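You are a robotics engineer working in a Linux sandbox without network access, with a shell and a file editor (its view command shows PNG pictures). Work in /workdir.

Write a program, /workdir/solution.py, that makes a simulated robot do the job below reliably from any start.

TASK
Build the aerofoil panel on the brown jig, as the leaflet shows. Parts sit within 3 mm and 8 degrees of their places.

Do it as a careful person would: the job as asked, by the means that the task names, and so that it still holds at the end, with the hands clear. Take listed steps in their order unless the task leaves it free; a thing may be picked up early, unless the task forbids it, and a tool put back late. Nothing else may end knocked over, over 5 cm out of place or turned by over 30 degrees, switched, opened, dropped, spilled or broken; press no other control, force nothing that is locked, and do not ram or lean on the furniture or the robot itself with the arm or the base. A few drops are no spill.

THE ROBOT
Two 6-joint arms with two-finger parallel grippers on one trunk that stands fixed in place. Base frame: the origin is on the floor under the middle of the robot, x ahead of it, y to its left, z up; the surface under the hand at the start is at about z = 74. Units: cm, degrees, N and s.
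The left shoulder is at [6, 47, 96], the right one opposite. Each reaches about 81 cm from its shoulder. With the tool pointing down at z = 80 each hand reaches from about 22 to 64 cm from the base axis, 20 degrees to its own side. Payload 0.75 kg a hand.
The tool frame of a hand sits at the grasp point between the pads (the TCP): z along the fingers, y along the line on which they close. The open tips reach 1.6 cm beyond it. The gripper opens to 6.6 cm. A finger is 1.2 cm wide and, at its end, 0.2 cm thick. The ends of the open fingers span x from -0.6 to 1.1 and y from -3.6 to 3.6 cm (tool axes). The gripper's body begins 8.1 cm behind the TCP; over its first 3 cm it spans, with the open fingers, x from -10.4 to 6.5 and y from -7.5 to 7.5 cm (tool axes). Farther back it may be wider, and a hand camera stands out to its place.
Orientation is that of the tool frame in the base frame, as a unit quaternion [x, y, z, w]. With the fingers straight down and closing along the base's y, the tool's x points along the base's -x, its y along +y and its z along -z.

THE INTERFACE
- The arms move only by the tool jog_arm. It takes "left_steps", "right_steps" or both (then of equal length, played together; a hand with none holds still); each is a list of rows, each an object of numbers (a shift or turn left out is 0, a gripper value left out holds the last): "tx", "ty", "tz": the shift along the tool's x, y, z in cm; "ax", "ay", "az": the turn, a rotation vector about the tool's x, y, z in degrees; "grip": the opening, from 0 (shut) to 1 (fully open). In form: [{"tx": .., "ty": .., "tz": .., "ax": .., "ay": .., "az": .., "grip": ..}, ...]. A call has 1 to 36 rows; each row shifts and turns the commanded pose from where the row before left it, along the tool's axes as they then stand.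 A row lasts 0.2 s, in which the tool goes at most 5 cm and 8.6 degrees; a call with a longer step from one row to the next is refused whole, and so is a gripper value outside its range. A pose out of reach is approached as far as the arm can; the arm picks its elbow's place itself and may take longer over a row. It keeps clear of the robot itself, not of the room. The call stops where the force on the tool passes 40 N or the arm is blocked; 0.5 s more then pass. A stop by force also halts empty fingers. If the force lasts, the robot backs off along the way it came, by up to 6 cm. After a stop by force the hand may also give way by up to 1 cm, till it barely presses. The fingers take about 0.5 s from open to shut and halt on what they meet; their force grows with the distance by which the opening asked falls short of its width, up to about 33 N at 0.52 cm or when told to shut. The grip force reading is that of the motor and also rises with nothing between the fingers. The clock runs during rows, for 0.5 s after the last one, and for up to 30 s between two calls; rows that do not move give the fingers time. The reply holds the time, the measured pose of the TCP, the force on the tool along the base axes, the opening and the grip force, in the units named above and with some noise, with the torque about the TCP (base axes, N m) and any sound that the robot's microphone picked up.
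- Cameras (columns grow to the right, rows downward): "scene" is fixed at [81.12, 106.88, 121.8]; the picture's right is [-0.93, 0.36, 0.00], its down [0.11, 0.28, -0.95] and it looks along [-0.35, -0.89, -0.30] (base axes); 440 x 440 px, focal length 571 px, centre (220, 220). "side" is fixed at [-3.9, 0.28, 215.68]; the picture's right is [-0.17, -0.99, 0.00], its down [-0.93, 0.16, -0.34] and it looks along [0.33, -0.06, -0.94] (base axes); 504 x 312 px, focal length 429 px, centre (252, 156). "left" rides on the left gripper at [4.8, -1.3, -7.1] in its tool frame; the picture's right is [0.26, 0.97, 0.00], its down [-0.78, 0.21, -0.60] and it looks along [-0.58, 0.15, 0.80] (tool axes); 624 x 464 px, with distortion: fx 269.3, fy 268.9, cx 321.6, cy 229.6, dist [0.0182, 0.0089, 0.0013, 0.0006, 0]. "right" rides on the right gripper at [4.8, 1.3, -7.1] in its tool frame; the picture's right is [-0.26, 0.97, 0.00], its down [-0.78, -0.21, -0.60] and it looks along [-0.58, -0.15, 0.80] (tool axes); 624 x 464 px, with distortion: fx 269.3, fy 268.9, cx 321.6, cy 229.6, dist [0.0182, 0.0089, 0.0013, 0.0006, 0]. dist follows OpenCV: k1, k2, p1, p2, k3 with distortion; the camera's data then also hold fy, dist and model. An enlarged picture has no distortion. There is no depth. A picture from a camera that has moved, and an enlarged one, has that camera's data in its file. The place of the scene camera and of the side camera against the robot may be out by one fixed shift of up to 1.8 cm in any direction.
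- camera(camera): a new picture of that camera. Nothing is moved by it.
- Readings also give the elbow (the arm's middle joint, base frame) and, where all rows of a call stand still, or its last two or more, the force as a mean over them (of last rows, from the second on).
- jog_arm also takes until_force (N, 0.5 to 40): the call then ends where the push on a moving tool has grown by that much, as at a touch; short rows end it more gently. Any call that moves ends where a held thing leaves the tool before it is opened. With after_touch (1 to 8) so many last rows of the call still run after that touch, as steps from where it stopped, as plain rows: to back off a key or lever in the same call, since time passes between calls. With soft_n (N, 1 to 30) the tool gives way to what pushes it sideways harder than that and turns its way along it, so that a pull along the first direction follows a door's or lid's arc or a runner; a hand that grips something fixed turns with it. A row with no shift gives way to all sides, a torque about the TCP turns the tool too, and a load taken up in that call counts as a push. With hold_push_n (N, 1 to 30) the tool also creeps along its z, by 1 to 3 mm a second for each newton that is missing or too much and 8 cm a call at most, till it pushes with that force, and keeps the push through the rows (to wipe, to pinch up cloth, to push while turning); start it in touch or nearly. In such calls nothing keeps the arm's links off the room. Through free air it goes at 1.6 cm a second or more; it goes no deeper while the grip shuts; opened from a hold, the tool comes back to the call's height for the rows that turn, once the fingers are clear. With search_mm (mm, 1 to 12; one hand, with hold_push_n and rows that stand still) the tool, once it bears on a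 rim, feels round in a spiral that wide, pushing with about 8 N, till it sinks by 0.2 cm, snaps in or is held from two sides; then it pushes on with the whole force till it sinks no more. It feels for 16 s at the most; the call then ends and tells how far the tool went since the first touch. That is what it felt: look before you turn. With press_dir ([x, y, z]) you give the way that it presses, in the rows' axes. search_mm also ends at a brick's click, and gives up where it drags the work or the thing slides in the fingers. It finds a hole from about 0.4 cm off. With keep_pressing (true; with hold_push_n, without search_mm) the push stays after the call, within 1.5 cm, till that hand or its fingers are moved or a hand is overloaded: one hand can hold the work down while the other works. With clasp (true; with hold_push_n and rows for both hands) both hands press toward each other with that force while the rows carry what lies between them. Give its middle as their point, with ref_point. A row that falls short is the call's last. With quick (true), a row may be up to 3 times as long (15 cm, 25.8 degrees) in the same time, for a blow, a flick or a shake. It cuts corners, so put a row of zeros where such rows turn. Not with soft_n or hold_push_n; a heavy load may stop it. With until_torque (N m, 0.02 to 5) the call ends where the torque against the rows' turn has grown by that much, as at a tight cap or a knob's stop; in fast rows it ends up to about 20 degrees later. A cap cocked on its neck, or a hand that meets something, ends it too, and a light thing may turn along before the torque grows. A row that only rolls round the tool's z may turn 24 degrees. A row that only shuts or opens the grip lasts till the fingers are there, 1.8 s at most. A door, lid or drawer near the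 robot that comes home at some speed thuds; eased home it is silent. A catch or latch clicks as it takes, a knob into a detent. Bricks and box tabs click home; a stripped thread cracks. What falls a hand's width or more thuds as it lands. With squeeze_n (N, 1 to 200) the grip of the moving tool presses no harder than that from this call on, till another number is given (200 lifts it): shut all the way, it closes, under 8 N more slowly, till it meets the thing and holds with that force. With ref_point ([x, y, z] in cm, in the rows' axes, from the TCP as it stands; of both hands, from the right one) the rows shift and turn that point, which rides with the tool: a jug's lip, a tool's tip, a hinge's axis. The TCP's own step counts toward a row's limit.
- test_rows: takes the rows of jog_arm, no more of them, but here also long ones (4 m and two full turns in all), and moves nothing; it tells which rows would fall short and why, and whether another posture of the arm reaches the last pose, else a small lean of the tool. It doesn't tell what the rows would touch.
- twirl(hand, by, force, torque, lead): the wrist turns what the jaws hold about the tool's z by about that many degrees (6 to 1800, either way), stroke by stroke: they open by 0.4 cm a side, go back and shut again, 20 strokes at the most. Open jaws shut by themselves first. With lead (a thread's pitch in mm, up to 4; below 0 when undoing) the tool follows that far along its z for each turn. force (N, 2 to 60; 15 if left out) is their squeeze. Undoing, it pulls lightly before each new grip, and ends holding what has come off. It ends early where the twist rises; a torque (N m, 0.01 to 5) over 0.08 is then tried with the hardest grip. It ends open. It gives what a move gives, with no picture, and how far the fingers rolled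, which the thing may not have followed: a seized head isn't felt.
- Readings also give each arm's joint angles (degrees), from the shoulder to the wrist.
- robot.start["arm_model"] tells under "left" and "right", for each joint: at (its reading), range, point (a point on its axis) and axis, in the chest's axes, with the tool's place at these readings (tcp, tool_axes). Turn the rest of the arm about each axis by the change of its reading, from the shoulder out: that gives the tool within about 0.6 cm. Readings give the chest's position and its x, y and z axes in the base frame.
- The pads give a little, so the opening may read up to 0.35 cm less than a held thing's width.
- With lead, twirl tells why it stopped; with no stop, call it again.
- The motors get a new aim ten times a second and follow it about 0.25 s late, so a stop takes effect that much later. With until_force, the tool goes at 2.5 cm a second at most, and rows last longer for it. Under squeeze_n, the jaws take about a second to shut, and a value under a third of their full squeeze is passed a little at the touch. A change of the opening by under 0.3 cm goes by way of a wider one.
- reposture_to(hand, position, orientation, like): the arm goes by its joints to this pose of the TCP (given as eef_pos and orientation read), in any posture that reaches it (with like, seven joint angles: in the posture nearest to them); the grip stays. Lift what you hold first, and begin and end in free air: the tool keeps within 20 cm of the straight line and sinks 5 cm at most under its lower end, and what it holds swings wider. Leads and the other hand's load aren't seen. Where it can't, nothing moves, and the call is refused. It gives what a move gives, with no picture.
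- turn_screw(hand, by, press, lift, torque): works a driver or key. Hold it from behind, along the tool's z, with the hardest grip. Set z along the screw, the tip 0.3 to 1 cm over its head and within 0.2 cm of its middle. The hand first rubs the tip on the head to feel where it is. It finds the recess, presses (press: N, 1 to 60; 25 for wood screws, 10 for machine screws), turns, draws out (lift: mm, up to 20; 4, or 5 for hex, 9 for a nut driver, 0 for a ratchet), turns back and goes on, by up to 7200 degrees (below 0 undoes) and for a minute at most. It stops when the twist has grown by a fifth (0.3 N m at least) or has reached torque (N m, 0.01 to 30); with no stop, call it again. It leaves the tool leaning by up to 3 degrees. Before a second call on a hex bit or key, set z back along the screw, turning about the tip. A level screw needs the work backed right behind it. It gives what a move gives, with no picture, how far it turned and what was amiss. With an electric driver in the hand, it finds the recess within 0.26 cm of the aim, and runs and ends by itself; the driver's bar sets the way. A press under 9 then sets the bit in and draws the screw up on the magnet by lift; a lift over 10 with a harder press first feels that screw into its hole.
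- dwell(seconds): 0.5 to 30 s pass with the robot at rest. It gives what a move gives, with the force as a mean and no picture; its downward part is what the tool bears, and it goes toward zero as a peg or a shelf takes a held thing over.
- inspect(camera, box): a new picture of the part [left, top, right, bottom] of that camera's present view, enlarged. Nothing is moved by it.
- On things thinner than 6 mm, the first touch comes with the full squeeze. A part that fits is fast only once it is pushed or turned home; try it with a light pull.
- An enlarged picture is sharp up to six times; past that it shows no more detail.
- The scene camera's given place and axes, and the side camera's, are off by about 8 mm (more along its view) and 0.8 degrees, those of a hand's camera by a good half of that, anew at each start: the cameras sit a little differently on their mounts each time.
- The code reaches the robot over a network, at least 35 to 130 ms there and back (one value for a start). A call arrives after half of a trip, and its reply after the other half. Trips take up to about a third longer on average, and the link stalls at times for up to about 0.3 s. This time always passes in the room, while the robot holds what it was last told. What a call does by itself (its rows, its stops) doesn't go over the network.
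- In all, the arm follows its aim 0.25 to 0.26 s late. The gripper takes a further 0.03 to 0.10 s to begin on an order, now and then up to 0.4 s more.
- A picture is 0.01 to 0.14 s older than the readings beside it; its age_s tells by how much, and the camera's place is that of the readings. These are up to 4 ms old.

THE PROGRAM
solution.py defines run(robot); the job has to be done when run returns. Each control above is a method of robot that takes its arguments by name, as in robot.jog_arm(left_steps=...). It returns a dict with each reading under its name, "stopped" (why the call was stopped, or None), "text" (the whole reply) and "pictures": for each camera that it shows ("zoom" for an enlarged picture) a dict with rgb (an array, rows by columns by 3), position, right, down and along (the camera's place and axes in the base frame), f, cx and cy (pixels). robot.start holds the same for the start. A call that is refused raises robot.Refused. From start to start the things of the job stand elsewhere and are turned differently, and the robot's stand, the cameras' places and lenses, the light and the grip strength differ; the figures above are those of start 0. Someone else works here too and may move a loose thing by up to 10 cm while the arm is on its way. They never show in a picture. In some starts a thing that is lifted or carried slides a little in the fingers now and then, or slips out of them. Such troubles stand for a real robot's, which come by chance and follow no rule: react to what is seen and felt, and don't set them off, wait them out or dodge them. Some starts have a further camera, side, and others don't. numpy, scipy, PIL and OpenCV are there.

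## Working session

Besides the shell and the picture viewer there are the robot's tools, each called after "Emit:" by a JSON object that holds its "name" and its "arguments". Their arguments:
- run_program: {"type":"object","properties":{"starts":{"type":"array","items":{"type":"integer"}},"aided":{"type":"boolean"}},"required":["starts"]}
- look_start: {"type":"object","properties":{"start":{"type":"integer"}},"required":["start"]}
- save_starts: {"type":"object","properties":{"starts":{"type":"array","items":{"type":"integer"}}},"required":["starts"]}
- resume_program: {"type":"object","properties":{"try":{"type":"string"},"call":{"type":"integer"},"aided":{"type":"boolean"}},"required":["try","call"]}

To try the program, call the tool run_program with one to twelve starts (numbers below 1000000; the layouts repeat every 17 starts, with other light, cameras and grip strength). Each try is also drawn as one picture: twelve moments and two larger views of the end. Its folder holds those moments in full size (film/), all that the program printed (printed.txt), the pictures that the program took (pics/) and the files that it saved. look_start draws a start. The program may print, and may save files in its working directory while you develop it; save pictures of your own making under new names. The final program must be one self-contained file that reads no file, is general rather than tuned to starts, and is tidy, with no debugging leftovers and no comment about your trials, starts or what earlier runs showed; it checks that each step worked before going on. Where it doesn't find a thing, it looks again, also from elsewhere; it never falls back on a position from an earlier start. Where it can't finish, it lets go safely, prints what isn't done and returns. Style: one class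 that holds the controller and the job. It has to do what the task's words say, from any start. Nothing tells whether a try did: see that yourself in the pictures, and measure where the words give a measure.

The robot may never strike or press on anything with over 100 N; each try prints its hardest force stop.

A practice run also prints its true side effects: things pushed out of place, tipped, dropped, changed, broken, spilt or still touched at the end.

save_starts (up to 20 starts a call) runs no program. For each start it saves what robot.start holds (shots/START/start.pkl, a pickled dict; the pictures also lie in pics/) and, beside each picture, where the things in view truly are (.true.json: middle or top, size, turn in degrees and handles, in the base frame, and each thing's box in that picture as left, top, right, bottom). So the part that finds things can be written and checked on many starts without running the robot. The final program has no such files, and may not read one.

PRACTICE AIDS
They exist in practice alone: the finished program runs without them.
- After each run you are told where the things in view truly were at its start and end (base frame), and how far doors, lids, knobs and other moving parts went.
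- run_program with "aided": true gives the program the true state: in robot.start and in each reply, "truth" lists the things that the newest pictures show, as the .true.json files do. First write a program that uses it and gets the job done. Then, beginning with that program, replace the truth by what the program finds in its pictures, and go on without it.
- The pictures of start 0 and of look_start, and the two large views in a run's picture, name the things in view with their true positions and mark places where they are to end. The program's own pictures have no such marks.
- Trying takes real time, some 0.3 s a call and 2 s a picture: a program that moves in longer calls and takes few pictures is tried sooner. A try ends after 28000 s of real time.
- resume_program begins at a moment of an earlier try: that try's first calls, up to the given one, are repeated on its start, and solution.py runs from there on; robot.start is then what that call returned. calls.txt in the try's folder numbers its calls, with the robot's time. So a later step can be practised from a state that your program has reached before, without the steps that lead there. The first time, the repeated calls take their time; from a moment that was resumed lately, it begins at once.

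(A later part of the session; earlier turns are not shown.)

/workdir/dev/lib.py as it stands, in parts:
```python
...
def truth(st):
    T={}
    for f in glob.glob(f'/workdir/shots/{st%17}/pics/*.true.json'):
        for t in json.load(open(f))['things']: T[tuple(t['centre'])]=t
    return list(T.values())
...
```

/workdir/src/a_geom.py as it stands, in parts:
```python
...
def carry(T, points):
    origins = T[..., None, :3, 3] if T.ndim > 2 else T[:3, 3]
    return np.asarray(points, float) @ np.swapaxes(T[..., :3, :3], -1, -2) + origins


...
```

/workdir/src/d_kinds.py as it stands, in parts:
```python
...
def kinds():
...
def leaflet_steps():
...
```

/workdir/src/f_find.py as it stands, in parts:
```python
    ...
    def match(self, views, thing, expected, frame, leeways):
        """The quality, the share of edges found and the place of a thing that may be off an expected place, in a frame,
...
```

Emit:
{"name": "run_program", "arguments": {"starts": [318,319,320,321,322,323,324,325,326,327,328,329]}}

```text
start 318: the program ran to its end; ended at 1314 s after 851 calls; force stops 0; side effects: none; picture: runs/046_start318/film.png
truly, at the start (base frame, cm): plywood rib middle [48.0, 34.1, 76.3], turned -90.0 degrees; plywood rib middle [48.0, 31.5, 76.3], turned -90.0 degrees; end rib middle [48.0, 28.9, 76.3], turned -90.0 degrees; plywood rib middle [48.0, 26.3, 76.3], turned -90.0 degrees; plywood rib middle [48.0, 23.7, 76.3], turned -90.0 degrees; plywood rib middle [48.0, 21.1, 76.3], turned -90.0 degrees; end rib middle [48.0, 18.5, 76.3], turned -90.0 degrees; plywood rib middle [48.0, 15.9, 76.3], turned -90.0 degrees; spruce spar middle [29.1, -8.0, 75.6], turned -90.0 degrees; spruce spar middle [36.6, -4.5, 75.2],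 turned -96.0 degrees; carbon tube middle [32.2, -8.0, 75.6], turned -90.0 degrees; foam nose block middle [48.4, -37.5, 75.3], turned 100.0 degrees; foam nose block middle [54.6, -47.7, 75.3], turned -70.0 degrees; foam nose block middle [43.0, -49.8, 75.3], turned -137.0 degrees; foam nose block middle [28.3, -41.5, 75.3], turned -1.0 degrees; foam nose block middle [59.1, -35.6, 75.3], turned 87.0 degrees
truly, at the end (base frame, cm): plywood rib middle [49.5, -19.5, 76.5], turned -90.0 degrees; plywood rib middle [49.5, -14.9, 76.5], turned -90.0 degrees; end rib middle [49.5, 8.2, 76.5], turned -90.0 degrees; plywood rib middle [49.5, -10.3, 76.5], turned -90.0 degrees; plywood rib middle [49.5, 3.5, 76.5], turned -90.0 degrees; plywood rib middle [49.5, -1.1, 76.5], turned -90.0 degrees; end rib middle [49.5, -24.2, 76.5], turned -90.0 degrees; plywood rib middle [49.5, -5.7, 76.5], turned -90.0 degrees; spruce spar middle [46.0, -8.0, 76.2], turned 90.0 degrees; spruce spar middle [46.1, -7.9, 78.0], turned 90.0 degrees; carbon tube middle [52.2, -8.1, 77.1], turned 90.0 degrees; foam nose block middle [43.2, -12.7, 77.1], turned -90.0 degrees; foam nose block middle [43.3, -21.8, 77.1], turned -90.0 degrees; foam nose block middle [43.3, -17.2, 77.1], turned -90.0 degrees; foam nose block middle [43.3, 1.3, 77.1], turned -90.0 degrees; foam nose block middle [43.3, 5.8, 77.1], turned -90.0 degrees
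The panel is built.

start 319: the program ran to its end; ended at 1312 s after 860 calls; force stops 0; side effects: none; picture: runs/046_start319/film.png
truly, at the start (base frame, cm): plywood rib middle [48.0, 34.1, 76.3], turned -90.0 degrees; plywood rib middle [48.0, 31.5, 76.3], turned -90.0 degrees; end rib middle [48.0, 28.9, 76.3], turned -90.0 degrees; plywood rib middle [48.0, 26.3, 76.3], turned -90.0 degrees; plywood rib middle [48.0, 23.7, 76.3], turned -90.0 degrees; plywood rib middle [48.0, 21.1, 76.3], turned -90.0 degrees; end rib middle [48.0, 18.5, 76.3], turned -90.0 degrees; plywood rib middle [48.0, 15.9, 76.3], turned -90.0 degrees; spruce spar middle [29.1, -8.0, 75.6], turned -90.0 degrees; spruce spar middle [36.4, -11.6, 75.6], turned -90.0 degrees; carbon tube middle [32.2, -8.0, 75.6], turned -90.0 degrees; foam nose block middle [58.2, -48.7, 75.3], turned 22.0 degrees; foam nose block middle [46.5, -32.6, 75.3], turned 5.0 degrees; foam nose block middle [32.4, -51.1, 75.3], turned -29.0 degrees; foam nose block middle [40.4, -55.1, 75.3], turned -4.0 degrees; foam nose block middle [42.7, -39.5, 75.3], turned 0.0 degrees
truly, at the end (base frame, cm): plywood rib middle [49.5, -14.9, 76.5], turned -90.0 degrees; plywood rib middle [49.5, -10.3, 76.5], turned -90.0 degrees; end rib middle [49.5, 8.2, 76.5], turned -90.0 degrees; plywood rib middle [49.5, 3.5, 76.5], turned -90.0 degrees; plywood rib middle [49.5, -1.1, 76.5], turned -90.0 degrees; plywood rib middle [49.5, -5.7, 76.5], turned -90.0 degrees; end rib middle [49.5, -24.2, 76.5], turned -90.0 degrees; plywood rib middle [49.5, -19.5, 76.5], turned -90.0 degrees; spruce spar middle [46.1, -8.1, 78.0], turned 90.0 degrees; spruce spar middle [46.0, -8.0, 76.2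], turned 90.0 degrees; carbon tube middle [52.2, -8.0, 77.1], turned 90.0 degrees; foam nose block middle [43.3, -3.3, 77.1], turned -90.0 degrees; foam nose block middle [43.3, -21.8, 77.1], turned -90.0 degrees; foam nose block middle [43.3, 1.3, 77.1], turned -90.0 degrees; foam nose block middle [43.2, 5.9, 77.1], turned -90.0 degrees; foam nose block middle [43.2, -17.3, 77.1], turned -90.0 degrees
The panel is built.

start 320: the program ran to its end; ended at 1363 s after 875 calls; force stops 0; side effects: none; picture: runs/046_start320/film.png
truly, at the start (base frame, cm): plywood rib middle [53.0, 29.1, 76.3], turned -90.0 degrees; plywood rib middle [53.0, 26.5, 76.3], turned -90.0 degrees; end rib middle [53.0, 23.9, 76.3], turned -90.0 degrees; plywood rib middle [53.0, 21.3, 76.3], turned -90.0 degrees; plywood rib middle [53.0, 18.7, 76.3], turned -90.0 degrees; plywood rib middle [53.0, 16.1, 76.3], turned -90.0 degrees; end rib middle [53.0, 13.5, 76.3], turned -90.0 degrees; plywood rib middle [53.0, 10.9, 76.3], turned -90.0 degrees; spruce spar middle [34.1, -13.0, 75.6], turned -90.0 degrees; spruce spar middle [40.1, -13.0, 75.6], turned -90.0 degrees; carbon tube middle [37.2, -13.0, 75.6], turned -90.0 degrees; foam nose block middle [48.4, -61.4, 75.3], turned 30.0 degrees; foam nose block middle [57.7, -40.3, 75.3], turned 21.0 degrees; foam nose block middle [40.4, -59.4, 75.3], turned -64.0 degrees; foam nose block middle [61.3, -58.2, 75.3], turned -170.0 degrees; foam nose block middle [54.4, -48.5, 75.3], turned 146.0 degrees
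truly, at the end (base frame, cm): plywood rib middle [54.5, -15.3, 76.5], turned -90.0 degrees; plywood rib middle [54.5, -10.7, 76.5], turned -90.0 degrees; end rib middle [54.5, 3.2, 76.5], turned -90.0 degrees; plywood rib middle [54.5, -6.1, 76.5], turned -90.0 degrees; plywood rib middle [54.5, -19.9, 76.5], turned -90.0 degrees; plywood rib middle [54.5, -1.5, 76.5], turned -90.0 degrees; end rib middle [54.5, -29.2, 76.5], turned -90.0 degrees; plywood rib middle [54.5, -24.5, 76.5], turned -90.0 degrees; spruce spar middle [51.0, -12.9, 76.2], turned 90.0 degrees; spruce spar middle [51.1, -13.0, 78.0], turned 90.0 degrees; carbon tube middle [57.2, -13.0, 77.1], turned 90.0 degrees; foam nose block middle [48.2, -3.7, 77.1], turned -90.0 degrees; foam nose block middle [48.2, -26.8, 77.1], turned -90.0 degrees; foam nose block middle [48.3, 0.8, 77.1], turned -90.0 degrees; foam nose block middle [48.3, -22.2, 77.1], turned -90.0 degrees; foam nose block middle [48.3, -17.6, 77.1], turned -90.0 degrees
the fingers did not close on a part
the foam block is not where it was
The panel is built.

start 321: the program ran to its end; ended at 1728 s after 1055 calls; force stops 0; side effects: none; picture: runs/046_start321/film.png
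truly, at the start (base frame, cm): plywood rib middle [58.0, 34.1, 76.3], turned -90.0 degrees; plywood rib middle [58.0, 31.5, 76.3], turned -90.0 degrees; end rib middle [58.0, 28.9, 76.3], turned -90.0 degrees; plywood rib middle [58.0, 26.3, 76.3], turned -90.0 degrees; plywood rib middle [58.0, 23.7, 76.3], turned -90.0 degrees; plywood rib middle [58.0, 21.1, 76.3], turned -90.0 degrees; end rib middle [58.0, 18.5, 76.3], turned -90.0 degrees; plywood rib middle [58.0, 15.9, 76.3], turned -90.0 degrees; spruce spar middle [39.1, -8.0, 75.6], turned -90.0 degrees; spruce spar middle [45.1, -8.0, 75.6], turned -90.0 degrees; carbon tube middle [42.2, -8.0, 75.6], turned -90.0 degrees; foam nose block middle [49.1, -43.2, 75.3], turned 100.0 degrees; foam nose block middle [70.0, -31.6, 75.3], turned 56.0 degrees; foam nose block middle [71.2, -50.7, 75.3], turned -61.0 degrees; foam nose block middle [53.0, -34.1, 75.3], turned -147.0 degrees; foam nose block middle [40.2, -34.8, 75.3], turned 8.0 degrees
truly, at the end (base frame, cm): plywood rib middle [59.5, -19.5, 76.5], turned -90.0 degrees; plywood rib middle [59.5, -14.9, 76.5], turned -90.0 degrees; end rib middle [59.5, -24.2, 76.5], turned -90.0 degrees; plywood rib middle [59.5, -10.3, 76.5], turned -90.0 degrees; plywood rib middle [59.5, -5.7, 76.5], turned -90.0 degrees; plywood rib middle [59.5, 3.5, 76.5], turned -90.0 degrees; end rib middle [59.5, 8.2, 76.5], turned -90.0 degrees; plywood rib middle [59.5, -1.1, 76.5], turned -90.0 degrees; spruce spar middle [56.0, -8.0, 76.2], turned -90.0 degrees; spruce spar middle [56.0, -7.8, 78.0], turned -90.0 degrees; carbon tube middle [62.2, -8.2, 77.1], turned -90.0 degrees; foam nose block middle [53.1, -17.2, 77.1], turned -90.0 degrees; foam nose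 block middle [53.3, 5.8, 77.1], turned -90.0 degrees; foam nose block middle [53.2, -3.4, 77.1], turned -90.0 degrees; foam nose block middle [53.2, -21.8, 77.1], turned -90.0 degrees; foam nose block middle [53.2, -12.6, 77.1], turned -90.0 degrees
the tray is not where it was
the fingers did not close on a part
The panel is built.

start 322: the program ran to its end; ended at 1367 s after 889 calls; force stops 0; side effects: none; picture: runs/046_start322/film.png
truly, at the start (base frame, cm): plywood rib middle [48.0, 29.1, 76.3], turned -90.0 degrees; plywood rib middle [48.0, 26.5, 76.3], turned -90.0 degrees; end rib middle [48.0, 23.9, 76.3], turned -90.0 degrees; plywood rib middle [48.0, 21.3, 76.3], turned -90.0 degrees; plywood rib middle [48.0, 18.7, 76.3], turned -90.0 degrees; plywood rib middle [48.0, 16.1, 76.3], turned -90.0 degrees; end rib middle [48.0, 13.5, 76.3], turned -90.0 degrees; plywood rib middle [48.0, 10.9, 76.3], turned -90.0 degrees; spruce spar middle [26.9, -12.5, 74.4], turned -91.0 degrees; spruce spar middle [35.1, -13.0, 75.6], turned -90.0 degrees; carbon tube middle [32.2, -13.0, 75.6], turned -90.0 degrees; foam nose block middle [57.6, -52.2, 75.3], turned -102.0 degrees; foam nose block middle [37.1, -42.0, 75.3], turned 103.0 degrees; foam nose block middle [28.5, -46.0, 75.3], turned -74.0 degrees; foam nose block middle [62.5, -43.1, 75.3], turned -137.0 degrees; foam nose block middle [53.4, -62.4, 75.3], turned -35.0 degrees
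truly, at the end (base frame, cm): plywood rib middle [49.5, -15.3, 76.5], turned -90.0 degrees; plywood rib middle [49.5, -10.7, 76.5], turned -90.0 degrees; end rib middle [49.5, 3.2, 76.5], turned -90.0 degrees; plywood rib middle [49.5, -1.5, 76.5], turned -90.0 degrees; plywood rib middle [49.5, -6.1, 76.5], turned -90.0 degrees; plywood rib middle [49.5, -19.9, 76.5], turned -90.0 degrees; end rib middle [49.5, -29.2, 76.5], turned -90.0 degrees; plywood rib middle [49.5, -24.5, 76.5], turned -90.0 degrees; spruce spar middle [46.0, -12.9, 76.2], turned -90.0 degrees; spruce spar middle [46.1, -12.9, 78.0], turned -90.0 degrees; carbon tube middle [52.2, -13.0, 77.1], turned -90.0 degrees; foam nose block middle [43.3, -8.3, 77.1], turned -90.0 degrees; foam nose block middle [43.3, -26.8, 77.1], turned -90.0 degrees; foam nose block middle [43.3, -17.6, 77.1], turned -90.0 degrees; foam nose block middle [43.2, -22.2, 77.1], turned -90.0 degrees; foam nose block middle [43.2, 0.9, 77.1], turned -90.0 degrees
the foam block is not where it was
The panel is built.

start 323: the program ran to its end; ended at 1458 s after 931 calls; force stops 0; side effects: none; picture: runs/046_start323/film.png
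truly, at the start (base frame, cm): plywood rib middle [48.0, 34.1, 76.3], turned -90.0 degrees; plywood rib middle [48.0, 31.5, 76.3], turned -90.0 degrees; end rib middle [48.0, 28.9, 76.3], turned -90.0 degrees; plywood rib middle [48.0, 26.3, 76.3], turned -90.0 degrees; plywood rib middle [48.0, 23.7, 76.3], turned -90.0 degrees; plywood rib middle [48.0, 21.1, 76.3], turned -90.0 degrees; end rib middle [48.0, 18.5, 76.3], turned -90.0 degrees; plywood rib middle [48.0, 15.9, 76.3], turned -90.0 degrees; spruce spar middle [26.0, -8.5, 74.4], turned -88.0 degrees; spruce spar middle [35.1, -8.0, 75.6], turned -90.0 degrees; carbon tube middle [32.2, -8.0, 75.6], turned -90.0 degrees; foam nose block middle [58.3, -56.4, 75.3], turned -106.0 degrees; foam nose block middle [71.0, -41.4, 75.3], turned 154.0 degrees; foam nose block middle [33.4, -57.6, 75.3], turned 123.0 degrees; foam nose block middle [57.2, -36.3, 75.3], turned 99.0 degrees; foam nose block middle [42.7, -57.1, 75.3], turned 92.0 degrees
truly, at the end (base frame, cm): plywood rib middle [49.5, -14.9, 76.5], turned -90.0 degrees; plywood rib middle [49.5, -10.3, 76.5], turned -90.0 degrees; end rib middle [49.5, 8.2, 76.5], turned -90.0 degrees; plywood rib middle [49.5, 3.5, 76.5], turned -90.0 degrees; plywood rib middle [49.5, -1.1, 76.5], turned -90.0 degrees; plywood rib middle [49.5, -5.7, 76.5], turned -90.0 degrees; end rib middle [49.5, -24.2, 76.5], turned -90.0 degrees; plywood rib middle [49.5, -19.5, 76.5], turned -90.0 degrees; spruce spar middle [46.1, -8.1, 78.0], turned -90.0 degrees; spruce spar middle [46.0, -8.0, 76.2], turned -90.0 degrees; carbon tube middle [52.2, -8.0, 77.1], turned 90.0 degrees; foam nose block middle [43.1, 5.9, 77.1], turned -90.0 degrees; foam nose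 block middle [43.0, 1.3, 77.1], turned -90.0 degrees; foam nose block middle [43.3, -12.5, 77.1], turned -90.0 degrees; foam nose block middle [43.3, -17.1, 77.1], turned -90.0 degrees; foam nose block middle [43.3, -3.3, 77.1], turned -90.0 degrees
the foam block is not where it was
The panel is built.

start 324: the program ran to its end; ended at 1204 s after 813 calls; force stops 0; side effects: none; picture: runs/046_start324/film.png
truly, at the start (base frame, cm): plywood rib middle [48.0, 34.1, 76.3], turned -90.0 degrees; plywood rib middle [48.0, 31.5, 76.3], turned -90.0 degrees; end rib middle [48.0, 28.9, 76.3], turned -90.0 degrees; plywood rib middle [48.0, 26.3, 76.3], turned -90.0 degrees; plywood rib middle [48.0, 23.7, 76.3], turned -90.0 degrees; plywood rib middle [48.0, 21.1, 76.3], turned -90.0 degrees; end rib middle [48.0, 18.5, 76.3], turned -90.0 degrees; plywood rib middle [48.0, 15.9, 76.3], turned -90.0 degrees; spruce spar middle [26.6, -11.5, 74.4], turned -90.0 degrees; spruce spar middle [37.1, -3.7, 75.1], turned -93.0 degrees; carbon tube middle [32.2, -8.0, 75.6], turned -90.0 degrees; foam nose block middle [59.4, -41.7, 75.3], turned 14.0 degrees; foam nose block middle [51.4, -33.9, 75.3], turned 23.0 degrees; foam nose block middle [50.3, -50.4, 75.3], turned -97.0 degrees; foam nose block middle [33.4, -30.4, 75.3], turned 157.0 degrees; foam nose block middle [49.1, -43.2, 75.3], turned -142.0 degrees
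truly, at the end (base frame, cm): plywood rib middle [49.5, -14.9, 76.5], turned -90.0 degrees; plywood rib middle [49.5, -10.3, 76.5], turned -90.0 degrees; end rib middle [49.5, 8.2, 76.5], turned -90.0 degrees; plywood rib middle [49.5, 3.5, 76.5], turned -90.0 degrees; plywood rib middle [49.5, -1.1, 76.5], turned -90.0 degrees; plywood rib middle [49.5, -5.7, 76.5], turned -90.0 degrees; end rib middle [49.5, -24.2, 76.5], turned -90.0 degrees; plywood rib middle [49.5, -19.5, 76.5], turned -90.0 degrees; spruce spar middle [46.0, -7.9, 78.0], turned -90.0 degrees; spruce spar middle [46.0, -8.0, 76.2], turned 90.0 degrees; carbon tube middle [52.2, -7.9, 77.1], turned 90.0 degrees; foam nose block middle [43.3, -12.7, 77.1], turned -90.0 degrees; foam nose block middle [43.3, -21.9, 77.1], turned -90.0 degrees; foam nose block middle [43.3, 5.8, 77.1], turned -90.0 degrees; foam nose block middle [43.3, -17.3, 77.1], turned -90.0 degrees; foam nose block middle [43.3, -3.3, 77.1], turned -90.0 degrees
The panel is built.

start 325: the program ran to its end; ended at 1454 s after 931 calls; force stops 0; side effects: none; picture: runs/046_start325/film.png
truly, at the start (base frame, cm): plywood rib middle [58.0, 34.1, 76.3], turned -90.0 degrees; plywood rib middle [58.0, 31.5, 76.3], turned -90.0 degrees; end rib middle [58.0, 28.9, 76.3], turned -90.0 degrees; plywood rib middle [58.0, 26.3, 76.3], turned -90.0 degrees; plywood rib middle [58.0, 23.7, 76.3], turned -90.0 degrees; plywood rib middle [58.0, 21.1, 76.3], turned -90.0 degrees; end rib middle [58.0, 18.5, 76.3], turned -90.0 degrees; plywood rib middle [58.0, 15.9, 76.3], turned -90.0 degrees; spruce spar middle [39.1, -8.0, 75.6], turned -90.0 degrees; spruce spar middle [47.1, -8.5, 74.4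], turned -91.0 degrees; carbon tube middle [42.2, -8.0, 75.6], turned -90.0 degrees; foam nose block middle [40.7, -38.4, 75.3], turned 92.0 degrees; foam nose block middle [64.8, -36.8, 75.3], turned 75.0 degrees; foam nose block middle [46.2, -45.0, 75.3], turned -103.0 degrees; foam nose block middle [68.5, -46.1, 75.3], turned -94.0 degrees; foam nose block middle [54.4, -42.7, 75.3], turned 21.0 degrees
truly, at the end (base frame, cm): plywood rib middle [59.5, -19.5, 76.5], turned -90.0 degrees; plywood rib middle [59.5, -14.9, 76.5], turned -90.0 degrees; end rib middle [59.5, -24.2, 76.5], turned -90.0 degrees; plywood rib middle [59.5, -10.3, 76.5], turned -90.0 degrees; plywood rib middle [59.5, -5.7, 76.5], turned -90.0 degrees; plywood rib middle [59.5, 3.5, 76.5], turned -90.0 degrees; end rib middle [59.5, 8.2, 76.5], turned -90.0 degrees; plywood rib middle [59.5, -1.1, 76.5], turned -90.0 degrees; spruce spar middle [56.0, -7.9, 76.2], turned -90.0 degrees; spruce spar middle [56.1, -7.9, 78.0], turned 90.0 degrees; carbon tube middle [62.3, -8.0, 77.1], turned -90.0 degrees; foam nose block middle [53.3, -12.7, 77.1], turned -90.0 degrees; foam nose block middle [53.3, 1.1, 77.1], turned -90.0 degrees; foam nose block middle [53.3, 5.8, 77.1], turned -90.0 degrees; foam nose block middle [53.2, -3.4, 77.1], turned -90.0 degrees; foam nose block middle [53.3, -17.3, 77.1], turned -90.0 degrees
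The panel is built.

start 326: the program ran to its end; ended at 1339 s after 829 calls; force stops 0; side effects: none; picture: runs/046_start326/film.png
truly, at the start (base frame, cm): plywood rib middle [53.0, 34.1, 76.3], turned -90.0 degrees; plywood rib middle [53.0, 31.5, 76.3], turned -90.0 degrees; end rib middle [53.0, 28.9, 76.3], turned -90.0 degrees; plywood rib middle [53.0, 26.3, 76.3], turned -90.0 degrees; plywood rib middle [53.0, 23.7, 76.3], turned -90.0 degrees; plywood rib middle [53.0, 21.1, 76.3], turned -90.0 degrees; end rib middle [53.0, 18.5, 76.3], turned -90.0 degrees; plywood rib middle [53.0, 15.9, 76.3], turned -90.0 degrees; spruce spar middle [34.1, -8.0, 75.6], turned -90.0 degrees; spruce spar middle [40.1, -8.0, 75.6], turned -90.0 degrees; carbon tube middle [37.2, -8.0, 75.6], turned -90.0 degrees; foam nose block middle [37.8, -54.3, 75.3], turned -110.0 degrees; foam nose block middle [65.3, -48.1, 75.3], turned 8.0 degrees; foam nose block middle [71.2, -41.3, 75.3], turned 74.0 degrees; foam nose block middle [38.9, -32.4, 75.3], turned -36.0 degrees; foam nose block middle [50.8, -31.0, 75.3], turned 15.0 degrees
truly, at the end (base frame, cm): plywood rib middle [54.5, -14.9, 76.5], turned -90.0 degrees; plywood rib middle [54.5, -10.3, 76.5], turned -90.0 degrees; end rib middle [54.5, 8.2, 76.5], turned -90.0 degrees; plywood rib middle [54.5, -5.7, 76.5], turned -90.0 degrees; plywood rib middle [54.5, -1.1, 76.5], turned -90.0 degrees; plywood rib middle [54.5, 3.5, 76.5], turned -90.0 degrees; end rib middle [54.5, -24.2, 76.5], turned -90.0 degrees; plywood rib middle [54.5, -19.5, 76.5], turned -90.0 degrees; spruce spar middle [51.0, -8.0, 76.2], turned -90.0 degrees; spruce spar middle [51.1, -8.0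, 78.0], turned 90.0 degrees; carbon tube middle [57.2, -8.0, 77.1], turned -90.0 degrees; foam nose block middle [48.3, -3.3, 77.1], turned -90.0 degrees; foam nose block middle [48.3, 5.9, 77.1], turned -90.0 degrees; foam nose block middle [48.3, 1.3, 77.1], turned -90.0 degrees; foam nose block middle [48.3, -12.7, 77.1], turned -90.0 degrees; foam nose block middle [48.3, -21.8, 77.1], turned -90.0 degrees
The panel is built.

start 327: the program ran to its end; ended at 1229 s after 825 calls; force stops 0; side effects: none; picture: runs/046_start327/film.png
truly, at the start (base frame, cm): plywood rib middle [48.0, 29.1, 76.3], turned -90.0 degrees; plywood rib middle [48.0, 26.5, 76.3], turned -90.0 degrees; end rib middle [48.0, 23.9, 76.3], turned -90.0 degrees; plywood rib middle [48.0, 21.3, 76.3], turned -90.0 degrees; plywood rib middle [48.0, 18.7, 76.3], turned -90.0 degrees; plywood rib middle [48.0, 16.1, 76.3], turned -90.0 degrees; end rib middle [48.0, 13.5, 76.3], turned -90.0 degrees; plywood rib middle [48.0, 10.9, 76.3], turned -90.0 degrees; spruce spar middle [26.6, -12.8, 74.4], turned -90.0 degrees; spruce spar middle [35.1, -13.0, 75.6], turned -90.0 degrees; carbon tube middle [32.2, -13.0, 75.6], turned -90.0 degrees; foam nose block middle [38.3, -37.6, 75.3], turned -64.0 degrees; foam nose block middle [47.6, -39.5, 75.3], turned -142.0 degrees; foam nose block middle [53.9, -49.3, 75.3], turned -145.0 degrees; foam nose block middle [61.5, -35.7, 75.3], turned 69.0 degrees; foam nose block middle [67.4, -49.1, 75.3], turned -56.0 degrees
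truly, at the end (base frame, cm): plywood rib middle [49.5, -10.7, 76.5], turned -90.0 degrees; plywood rib middle [49.5, -15.3, 76.5], turned -90.0 degrees; end rib middle [49.5, 3.2, 76.5], turned -90.0 degrees; plywood rib middle [49.5, -1.5, 76.5], turned -90.0 degrees; plywood rib middle [49.5, -24.5, 76.5], turned -90.0 degrees; plywood rib middle [49.5, -6.1, 76.5], turned -90.0 degrees; end rib middle [49.5, -29.2, 76.5], turned -90.0 degrees; plywood rib middle [49.5, -19.9, 76.5], turned -90.0 degrees; spruce spar middle [46.0, -12.9, 78.0], turned 90.0 degrees; spruce spar middle [46.0, -12.9, 76.2], turned -90.0 degrees; carbon tube middle [52.2, -13.0, 77.1], turned -90.0 degrees; foam nose block middle [43.3, -3.7, 77.1], turned -90.0 degrees; foam nose block middle [43.3, -22.2, 77.1], turned -90.0 degrees; foam nose block middle [43.3, -17.7, 77.1], turned -90.0 degrees; foam nose block middle [43.3, -8.3, 77.1], turned -90.0 degrees; foam nose block middle [43.3, 0.8, 77.1], turned -90.0 degrees
The panel is built.

start 328: the program ran to its end; ended at 1314 s after 889 calls; force stops 0; side effects: none; picture: runs/046_start328/film.png
truly, at the start (base frame, cm): plywood rib middle [48.0, 34.1, 76.3], turned -90.0 degrees; plywood rib middle [48.0, 31.5, 76.3], turned -90.0 degrees; end rib middle [48.0, 28.9, 76.3], turned -90.0 degrees; plywood rib middle [48.0, 26.3, 76.3], turned -90.0 degrees; plywood rib middle [48.0, 23.7, 76.3], turned -90.0 degrees; plywood rib middle [48.0, 21.1, 76.3], turned -90.0 degrees; end rib middle [48.0, 18.5, 76.3], turned -90.0 degrees; plywood rib middle [48.0, 15.9, 76.3], turned -90.0 degrees; spruce spar middle [28.4, -8.0, 75.6], turned -94.0 degrees; spruce spar middle [37.6, -7.8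, 74.4], turned -89.0 degrees; carbon tube middle [32.2, -8.0, 75.6], turned -90.0 degrees; foam nose block middle [45.7, -55.2, 75.3], turned 90.0 degrees; foam nose block middle [68.0, -40.4, 75.3], turned -135.0 degrees; foam nose block middle [61.7, -52.9, 75.3], turned 105.0 degrees; foam nose block middle [57.1, -41.9, 75.3], turned 7.0 degrees; foam nose block middle [34.3, -57.7, 75.3], turned -83.0 degrees
truly, at the end (base frame, cm): plywood rib middle [49.5, -14.9, 76.5], turned -90.0 degrees; plywood rib middle [49.5, -10.3, 76.5], turned -90.0 degrees; end rib middle [49.5, 8.2, 76.5], turned -90.0 degrees; plywood rib middle [49.5, 3.5, 76.5], turned -90.0 degrees; plywood rib middle [49.5, -1.1, 76.5], turned -90.0 degrees; plywood rib middle [49.5, -5.7, 76.5], turned -90.0 degrees; end rib middle [49.5, -24.2, 76.5], turned -90.0 degrees; plywood rib middle [49.5, -19.5, 76.5], turned -90.0 degrees; spruce spar middle [46.0, -8.1, 76.2], turned 90.0 degrees; spruce spar middle [46.1, -7.9, 78.0], turned 90.0 degrees; carbon tube middle [52.2, -8.0, 77.1], turned 90.0 degrees; foam nose block middle [43.3, -3.4, 77.1], turned -90.0 degrees; foam nose block middle [43.1, 1.1, 77.1], turned -90.0 degrees; foam nose block middle [43.2, -12.6, 77.1], turned -90.0 degrees; foam nose block middle [43.3, -21.8, 77.1], turned -90.0 degrees; foam nose block middle [43.4, 5.8, 77.1], turned -90.0 degrees
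The panel is built.

start 329: the program ran to its end; ended at 1270 s after 811 calls; force stops 0; side effects: none; picture: runs/046_start329/film.png
truly, at the start (base frame, cm): plywood rib middle [48.0, 34.1, 76.3], turned -90.0 degrees; plywood rib middle [48.0, 31.5, 76.3], turned -90.0 degrees; end rib middle [48.0, 28.9, 76.3], turned -90.0 degrees; plywood rib middle [48.0, 26.3, 76.3], turned -90.0 degrees; plywood rib middle [48.0, 23.7, 76.3], turned -90.0 degrees; plywood rib middle [48.0, 21.1, 76.3], turned -90.0 degrees; end rib middle [48.0, 18.5, 76.3], turned -90.0 degrees; plywood rib middle [48.0, 15.9, 76.3], turned -90.0 degrees; spruce spar middle [29.1, -8.0, 75.6], turned -90.0 degrees; spruce spar middle [37.9, -8.5, 74.4], turned -91.0 degrees; carbon tube middle [32.2, -8.0, 75.6], turned -90.0 degrees; foam nose block middle [33.8, -30.2, 75.3], turned 108.0 degrees; foam nose block middle [48.2, -33.9, 75.3], turned 1.0 degrees; foam nose block middle [40.7, -33.4, 75.3], turned 91.0 degrees; foam nose block middle [41.9, -40.3, 75.3], turned 7.0 degrees; foam nose block middle [58.6, -39.2, 75.3], turned 179.0 degrees
truly, at the end (base frame, cm): plywood rib middle [49.5, -14.9, 76.5], turned -90.0 degrees; plywood rib middle [49.5, -10.3, 76.5], turned -90.0 degrees; end rib middle [49.5, 8.2, 76.5], turned -90.0 degrees; plywood rib middle [49.5, 3.5, 76.5], turned -90.0 degrees; plywood rib middle [49.5, -1.1, 76.5], turned -90.0 degrees; plywood rib middle [49.5, -5.7, 76.5], turned -90.0 degrees; end rib middle [49.5, -24.2, 76.5], turned -90.0 degrees; plywood rib middle [49.5, -19.5, 76.5], turned -90.0 degrees; spruce spar middle [46.0, -8.0, 76.2], turned 90.0 degrees; spruce spar middle [46.1, -8.0, 78.0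], turned 90.0 degrees; carbon tube middle [52.2, -8.0, 77.1], turned 90.0 degrees; foam nose block middle [43.4, -17.2, 77.1], turned -90.0 degrees; foam nose block middle [43.2, -21.7, 77.1], turned -90.0 degrees; foam nose block middle [43.2, -3.3, 77.1], turned -90.0 degrees; foam nose block middle [43.1, 1.3, 77.1], turned -90.0 degrees; foam nose block middle [43.1, -12.6, 77.1], turned -90.0 degrees
The panel is built.
```

```bash
cd /workdir; python dev/fin.py 046; cd dev; python - <<'E'
from lib import *
K=kinds();S=leaflet_steps()
for s in (S[0],S[1],S[2],S[9],S[17],S[18]):
    c=carry(s.place,K[s.name].shape.cloud);print(s.name,(c.min(0)+c.max(0))/2,np.ptp(c,axis=0))
for t in truth(0):
    if 'foam' in t['name'] or 'end' in t['name']: print({k:v for k,v in t.items() if k!='box'})
E
grep -n "def nose_block" -A12 ../src/d_shapes.py;  grep -n "def rib" -A16 ../src/d_shapes.py
```

```text
spruce spar [-3.28  0.    0.4 ] [ 0.8 35.2  0.8]
end rib [  0.23 -16.2    0.74] [17.    0.6   3.69]
plywood rib [  0.23 -11.5    0.74] [17.    0.4   3.69]
foam block [ -6.02 -13.8    1.29] [4.5  4.1  2.59]
spruce spar [-3.29  0.    2.2 ] [ 0.8 35.2  0.8]
carbon tube [2.93 0.   1.38] [ 0.8 35.2  0.8]
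{'name': 'end rib', 'centre': [48.0, 28.9, 76.3], 'size': [0.6, 17.0, 3.7], 'yaw': -90.0, 'tilt': 0, 'foot_top_z': [74.5, 78.2]}
{'name': 'end rib', 'centre': [48.0, 18.5, 76.3], 'size': [0.6, 17.0, 3.7], 'yaw': -90.0, 'tilt': 0, 'foot_top_z': [74.5, 78.2]}
{'name': 'foam nose block', 'centre': [58.3, -56.4, 75.3], 'size': [4.1, 4.5, 2.6], 'yaw': -106.0, 'tilt': 0, 'foot_top_z': [74.0, 76.6]}
{'name': 'foam nose block', 'centre': [71.0, -41.4, 75.3], 'size': [4.1, 4.5, 2.6], 'yaw': 154.0, 'tilt': 0, 'foot_top_z': [74.0, 76.6]}
{'name': 'foam nose block', 'centre': [33.4, -57.6, 75.3], 'size': [4.1, 4.5, 2.6], 'yaw': 123.0, 'tilt': 0, 'foot_top_z': [74.0, 76.6]}
{'name': 'foam nose block', 'centre': [57.2, -36.3, 75.3], 'size': [4.1, 4.5, 2.6], 'yaw': 99.0, 'tilt': 0, 'foot_top_z': [74.0, 76.6]}
{'name': 'foam nose block', 'centre': [42.7, -57.1, 75.3], 'size': [4.1, 4.5, 2.6], 'yaw': 92.0, 'tilt': 0, 'foot_top_z': [74.0, 76.6]}
93:def nose_block():
94-    """Its origin lies 6 cm before the jig's."""
95-    profile = [(2.08, 0), (2.23, 0.15), (2.23, 2.59)] + [(x + 6, z) for x, z in NOSE[1:]]
96-    shape = Shape().prism([(x, max(z, 0.12)) for x, z in profile], span(0, 2.05))
97-    return shape.add_solid(rectangle((-0.8, 2.1), span(0, 1.9), 0) + [(0, 0, 1)])
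98-
99-
100-def pitot():
101-    mast = [rectangle((-0.46, 1.25), span(0, 0.29), z) for z in (2.3, 4.58)]
102-    shape = nose_block().loft(*mast, rims=(False, True))
103-    ring = circle(0, 4.3, 0.15, 12)
104-    return shape.loft([(-3.45, *p) for p in ring], [(-0.46, *p) for p in ring], rims=(False, False))
105-
73:def rib(half, holes):
74-    def tab(x):
75-        return [(x - 0.71, 0), (x - 0.71, -0.95), (x - 0.56, -1.1), (x + 0.56, -1.1), (x + 0.71, -0.95), (x + 0.71, 0)]
76-
77-    lower_notch = [(-3.87, 0), (-3.72, 0.15), (-3.72, 0.8), (-2.86, 0.8), (-2.86, 0.15), (-2.71, 0)]
78-    tail = [(8.73, 0), (8.73, 0.28), (6.2, 1.02)]
79-    tube_notch = [(3.51, 1.7), (3.36, 1.56), (3.36, 0.98), (2.5, 0.98), (2.5, 1.8), (2.35, 1.96)]
80-    back = [(0.7, 2.24), (-1.0, 2.46)]
81-    upper_notch = [(-2.71, 2.58), (-2.86, 2.43), (-2.86, 1.8), (-3.72, 1.8), (-3.72, 2.44)]
82-    profile = NOSE + tab(TABS[0]) + lower_notch + tab(TABS[1]) + tail + tube_notch + back + upper_notch
83-    shape = Shape().prism(profile, span(0, half), solid=False)
84-    for ring in ([p for p in profile if p[1] >= 0], tab(TABS[0]), tab(TABS[1])):
85-        shape.add_solid([(x, y, z) for x, z in ring for y in span(0, half)])
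86-    ring = circle(0, 0, 1, 14)
87-    for x, z, radius, length in holes:
88-        hole = ring * radius + [x, z] + np.sign(ring[:, :1]) * [length, 0]
89-        shape.prism(hole, span(0, half), caps=(False, False), hollow=True, seams=False)
```

View /workdir/tmp/m.png

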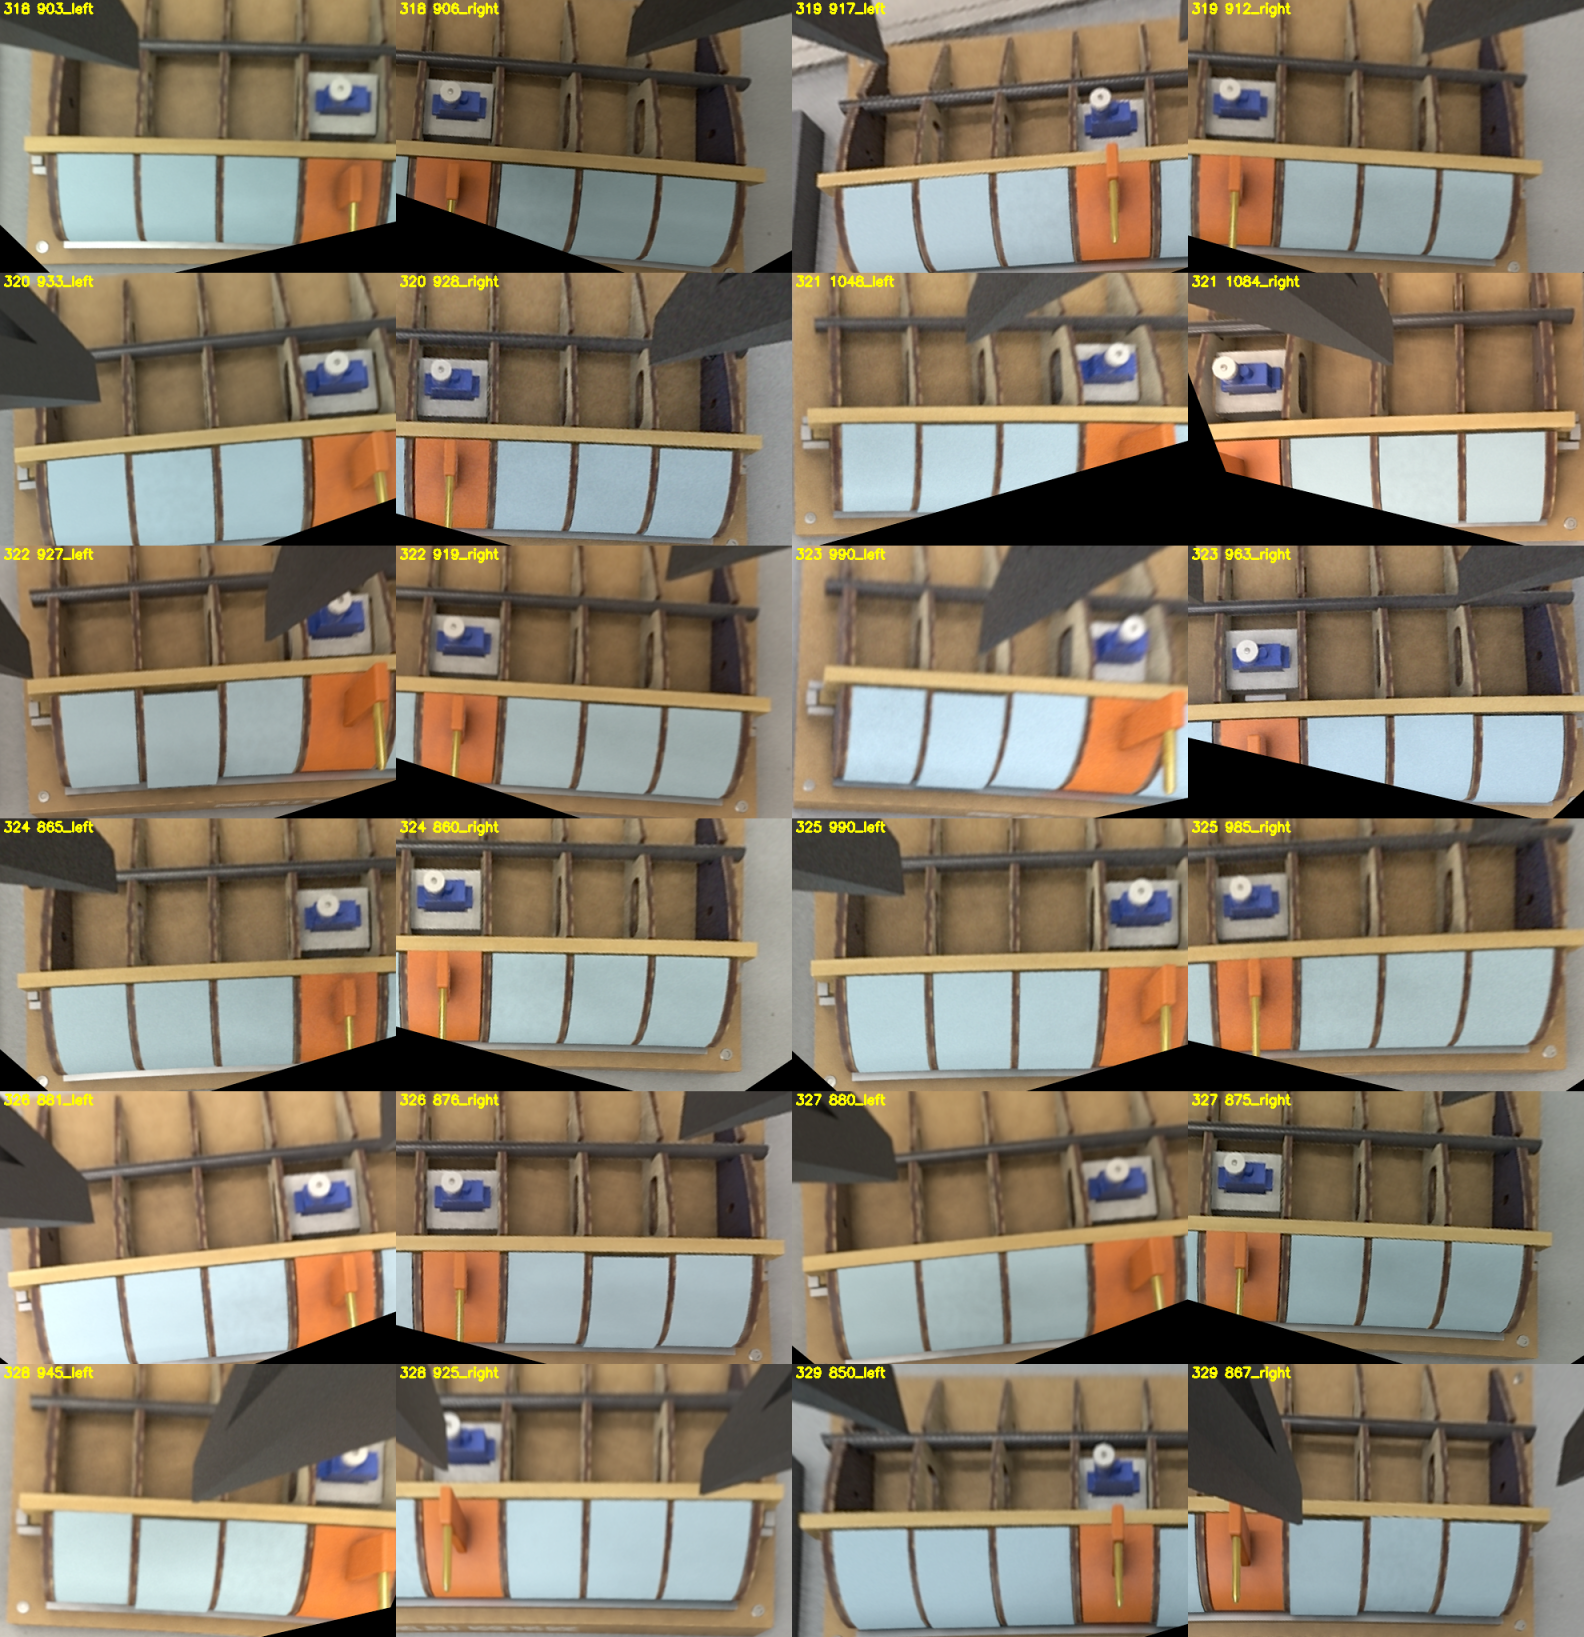

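```bash
cd /workdir; cat src/y_debug.py | sed -n 1,31p; python - <<'E'
import glob,re,numpy as np
rows=[]
for f in sorted(glob.glob('/workdir/runs/0[34]*/trace.txt')):
    if f.split('/')[-2][:3] not in('037','038','043','032'): continue
    step=None;last={};chk={}
    for l in open(f):
        m=re.match(r'\s*(\d+)\s+=== (\d+)',l)
        if m: step=int(m[2]) if step!=20 else 21
        m=re.match(r'\s*(\d+)\s+track (.) ok.*@ \[([^\]]*)\]\[([^\]]*)\]',l)
        if m:
            p=np.array([float(x) for x in m[3].split()]);r=np.array([float(x) for x in m[4].split()])
            if abs(p[0]+6)<1.5 and abs(p[2])<.6 and abs(p[1])>2:
                b=int(round(p[1]/4.6))
                if 9<=step<=14: last[b]=(p,r)
                if step==20 and b not in chk: chk[b]=(p,r)
    for b in chk:
        if b in last: rows.append((last[b][0][0]+6,chk[b][0][0]+6,last[b][0][2],chk[b][0][2],last[b][1][1],chk[b][1][1],b))
R=np.array(rows);print(len(R))
for k,n in enumerate(['x settle','x check','z settle','z check','pitch settle','pitch check']): print(n,np.percentile(R[:,k],[0,2,10,25,50,75,90,98,100]).round(2))
d=R[:,1]-R[:,0];print('dx',np.percentile(d,[0,2,10,25,50,75,90,98,100]).round(2))
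print(R[R[:,1]<-.13].round(2))
E
```

```text
import pickle, time, os, sys, traceback
from PIL import Image
np.set_printoptions(precision=2, suppress=True, linewidth=200)


def overlay(view, items, screens=None, scale=1):
    im = cv2.resize(np.clip(view.rgb, 0, 255).astype(np.uint8), None, fx=scale, fy=scale, interpolation=cv2.INTER_CUBIC)
    for k, (shape, place) in enumerate(items):
        scr = np.concatenate([view.fingers] + [carry(T, s.triangles) for s, T in items if T is not place]) if screens is None else screens
        P, _ = view.edges(shape, place, scr, 2.5 / scale)
        for u in (view.pixel(carry(place, P)) + .5) * scale - .5:
            im[int(round(u[1])), int(round(u[0]))] = [(0, 255, 0), (255, 0, 255), (0, 255, 255), (255, 255, 0)][k % 4]
    return im


class Recorder:
    def __init__(self, robot):
        self.robot, self.start, self.n, self.pictures = robot, robot.start, 0, []
    def __getattr__(self, name):
        if name.startswith('__') or name == 'robot':
        f = getattr(self.robot, name)
        if not callable(f) or isinstance(f, type):
            return f
        def g(**k):
            self.n += 1
            self.last = f(**k)
            return self.last
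        return g
158
x settle [-0.18 -0.17 -0.15 -0.04  0.02  0.06  0.08  0.1   0.16]
x check [-0.62 -0.2  -0.11 -0.04 -0.01  0.02  0.05  0.08  0.1 ]
z settle [-0.04 -0.03 -0.    0.02  0.04  0.08  0.1   0.13  0.14]
z check [-0.13 -0.09 -0.06 -0.04 -0.01  0.02  0.06  0.11  0.18]
pitch settle [-0.7  -0.69 -0.33 -0.1   0.1   0.3   1.23  2.34  4.2 ]
pitch check [-1.2  -1.   -0.8  -0.6  -0.3   0.    0.13  0.5   2.6 ]
dx [-0.65 -0.27 -0.1  -0.05 -0.01  0.02  0.06  0.11  0.18]
[[ 0.07 -0.2   0.11  0.03 -0.2  -0.3  -3.  ]
 [ 0.11 -0.24  0.05  0.07 -0.1  -0.8   1.  ]
 [ 0.08 -0.19  0.02  0.03  0.1   1.   -3.  ]
 [-0.13 -0.14  0.05 -0.02  0.1  -0.6  -3.  ]
 [ 0.03 -0.62  0.13  0.1   0.4   2.6  -1.  ]
 [-0.15 -0.18  0.11  0.04  0.    0.   -3.  ]
 [-0.18 -0.18  0.11  0.08  0.2  -0.5  -1.  ]
 [ 0.04 -0.21 -0.    0.04 -0.5   0.5  -3.  ]
 [-0.17 -0.15  0.04  0.02  3.4  -0.5  -2.  ]
 [-0.17 -0.16  0.03  0.02  0.2  -0.7  -1.  ]
 [-0.13 -0.14 -0.01 -0.07 -0.3  -0.3   3.  ]]
```

```bash
cd /workdir; cat > dev/tailpics.py <<'E'
from PIL import Image,ImageDraw
import glob,os,sys
run,a=sys.argv[1],int(sys.argv[2]);b=int(sys.argv[3]) if len(sys.argv)>3 else 9999
fs=sorted(glob.glob(f'/workdir/runs/{run}/pics/*.png'),key=lambda f:int(os.path.basename(f).split('_')[0]))
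fs=[f for f in fs if a<=int(os.path.basename(f).split('_')[0])<=b];c=3;r=(len(fs)+c-1)//c
W=Image.new('RGB',(520*c,387*r))
for k,f in enumerate(fs):
    im=Image.open(f).convert('RGB').resize((520,387)); ImageDraw.Draw(im).text((5,5),os.path.basename(f),fill=(255,255,0)); W.paste(im,(520*(k%c),387*(k//c)))
W.save('/workdir/tmp/m2.png')
E
python dev/tailpics.py 046_start323 955; for s in 318 319 320 321 322 323 324 325 326 327 328 329; do echo $s $(ls runs/046_start$s/pics | grep png | sort -n | tail -12 | sed 's/.png//; s/_right/r/; s/_left/l/'); done
```

```text
318 858r 861r 868r 871r 874r 889r 894r 896r 898r 901l 903l 906r
319 863r 869r 872r 874r 890r 896r 899r 908r 910r 912r 915l 917l
320 890l 891r 894r 900r 904r 906r 919r 924r 926r 928r 931l 933l
321 1048l 1051l 1065r 1068l 1071l 1084r 1087l 1090r 1094l 1098r 1113r 1116l
322 893r 896r 897r 910r 915r 917r 919r 922l 924l 927l 931r 946l
323 948r 950r 952r 955l 957l 961r 963r 966l 968l 970l 973l 990l
324 823r 826r 832r 835r 837r 851r 856r 858r 860r 863l 865l 868r
325 938r 941l 944r 951r 954r 956r 975r 981r 983r 985r 988l 990l
326 832r 840r 844r 846r 856r 867r 872r 874r 876r 879l 881l 884r
327 834l 835r 838r 845r 849r 851r 866r 871r 873r 875r 878l 880l
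328 891r 896r 898r 900r 903l 905l 909r 912r 925r 928l 931l 945l
329 818r 821r 823r 835r 840r 842r 845r 848l 850l 853r 856r 867r
```

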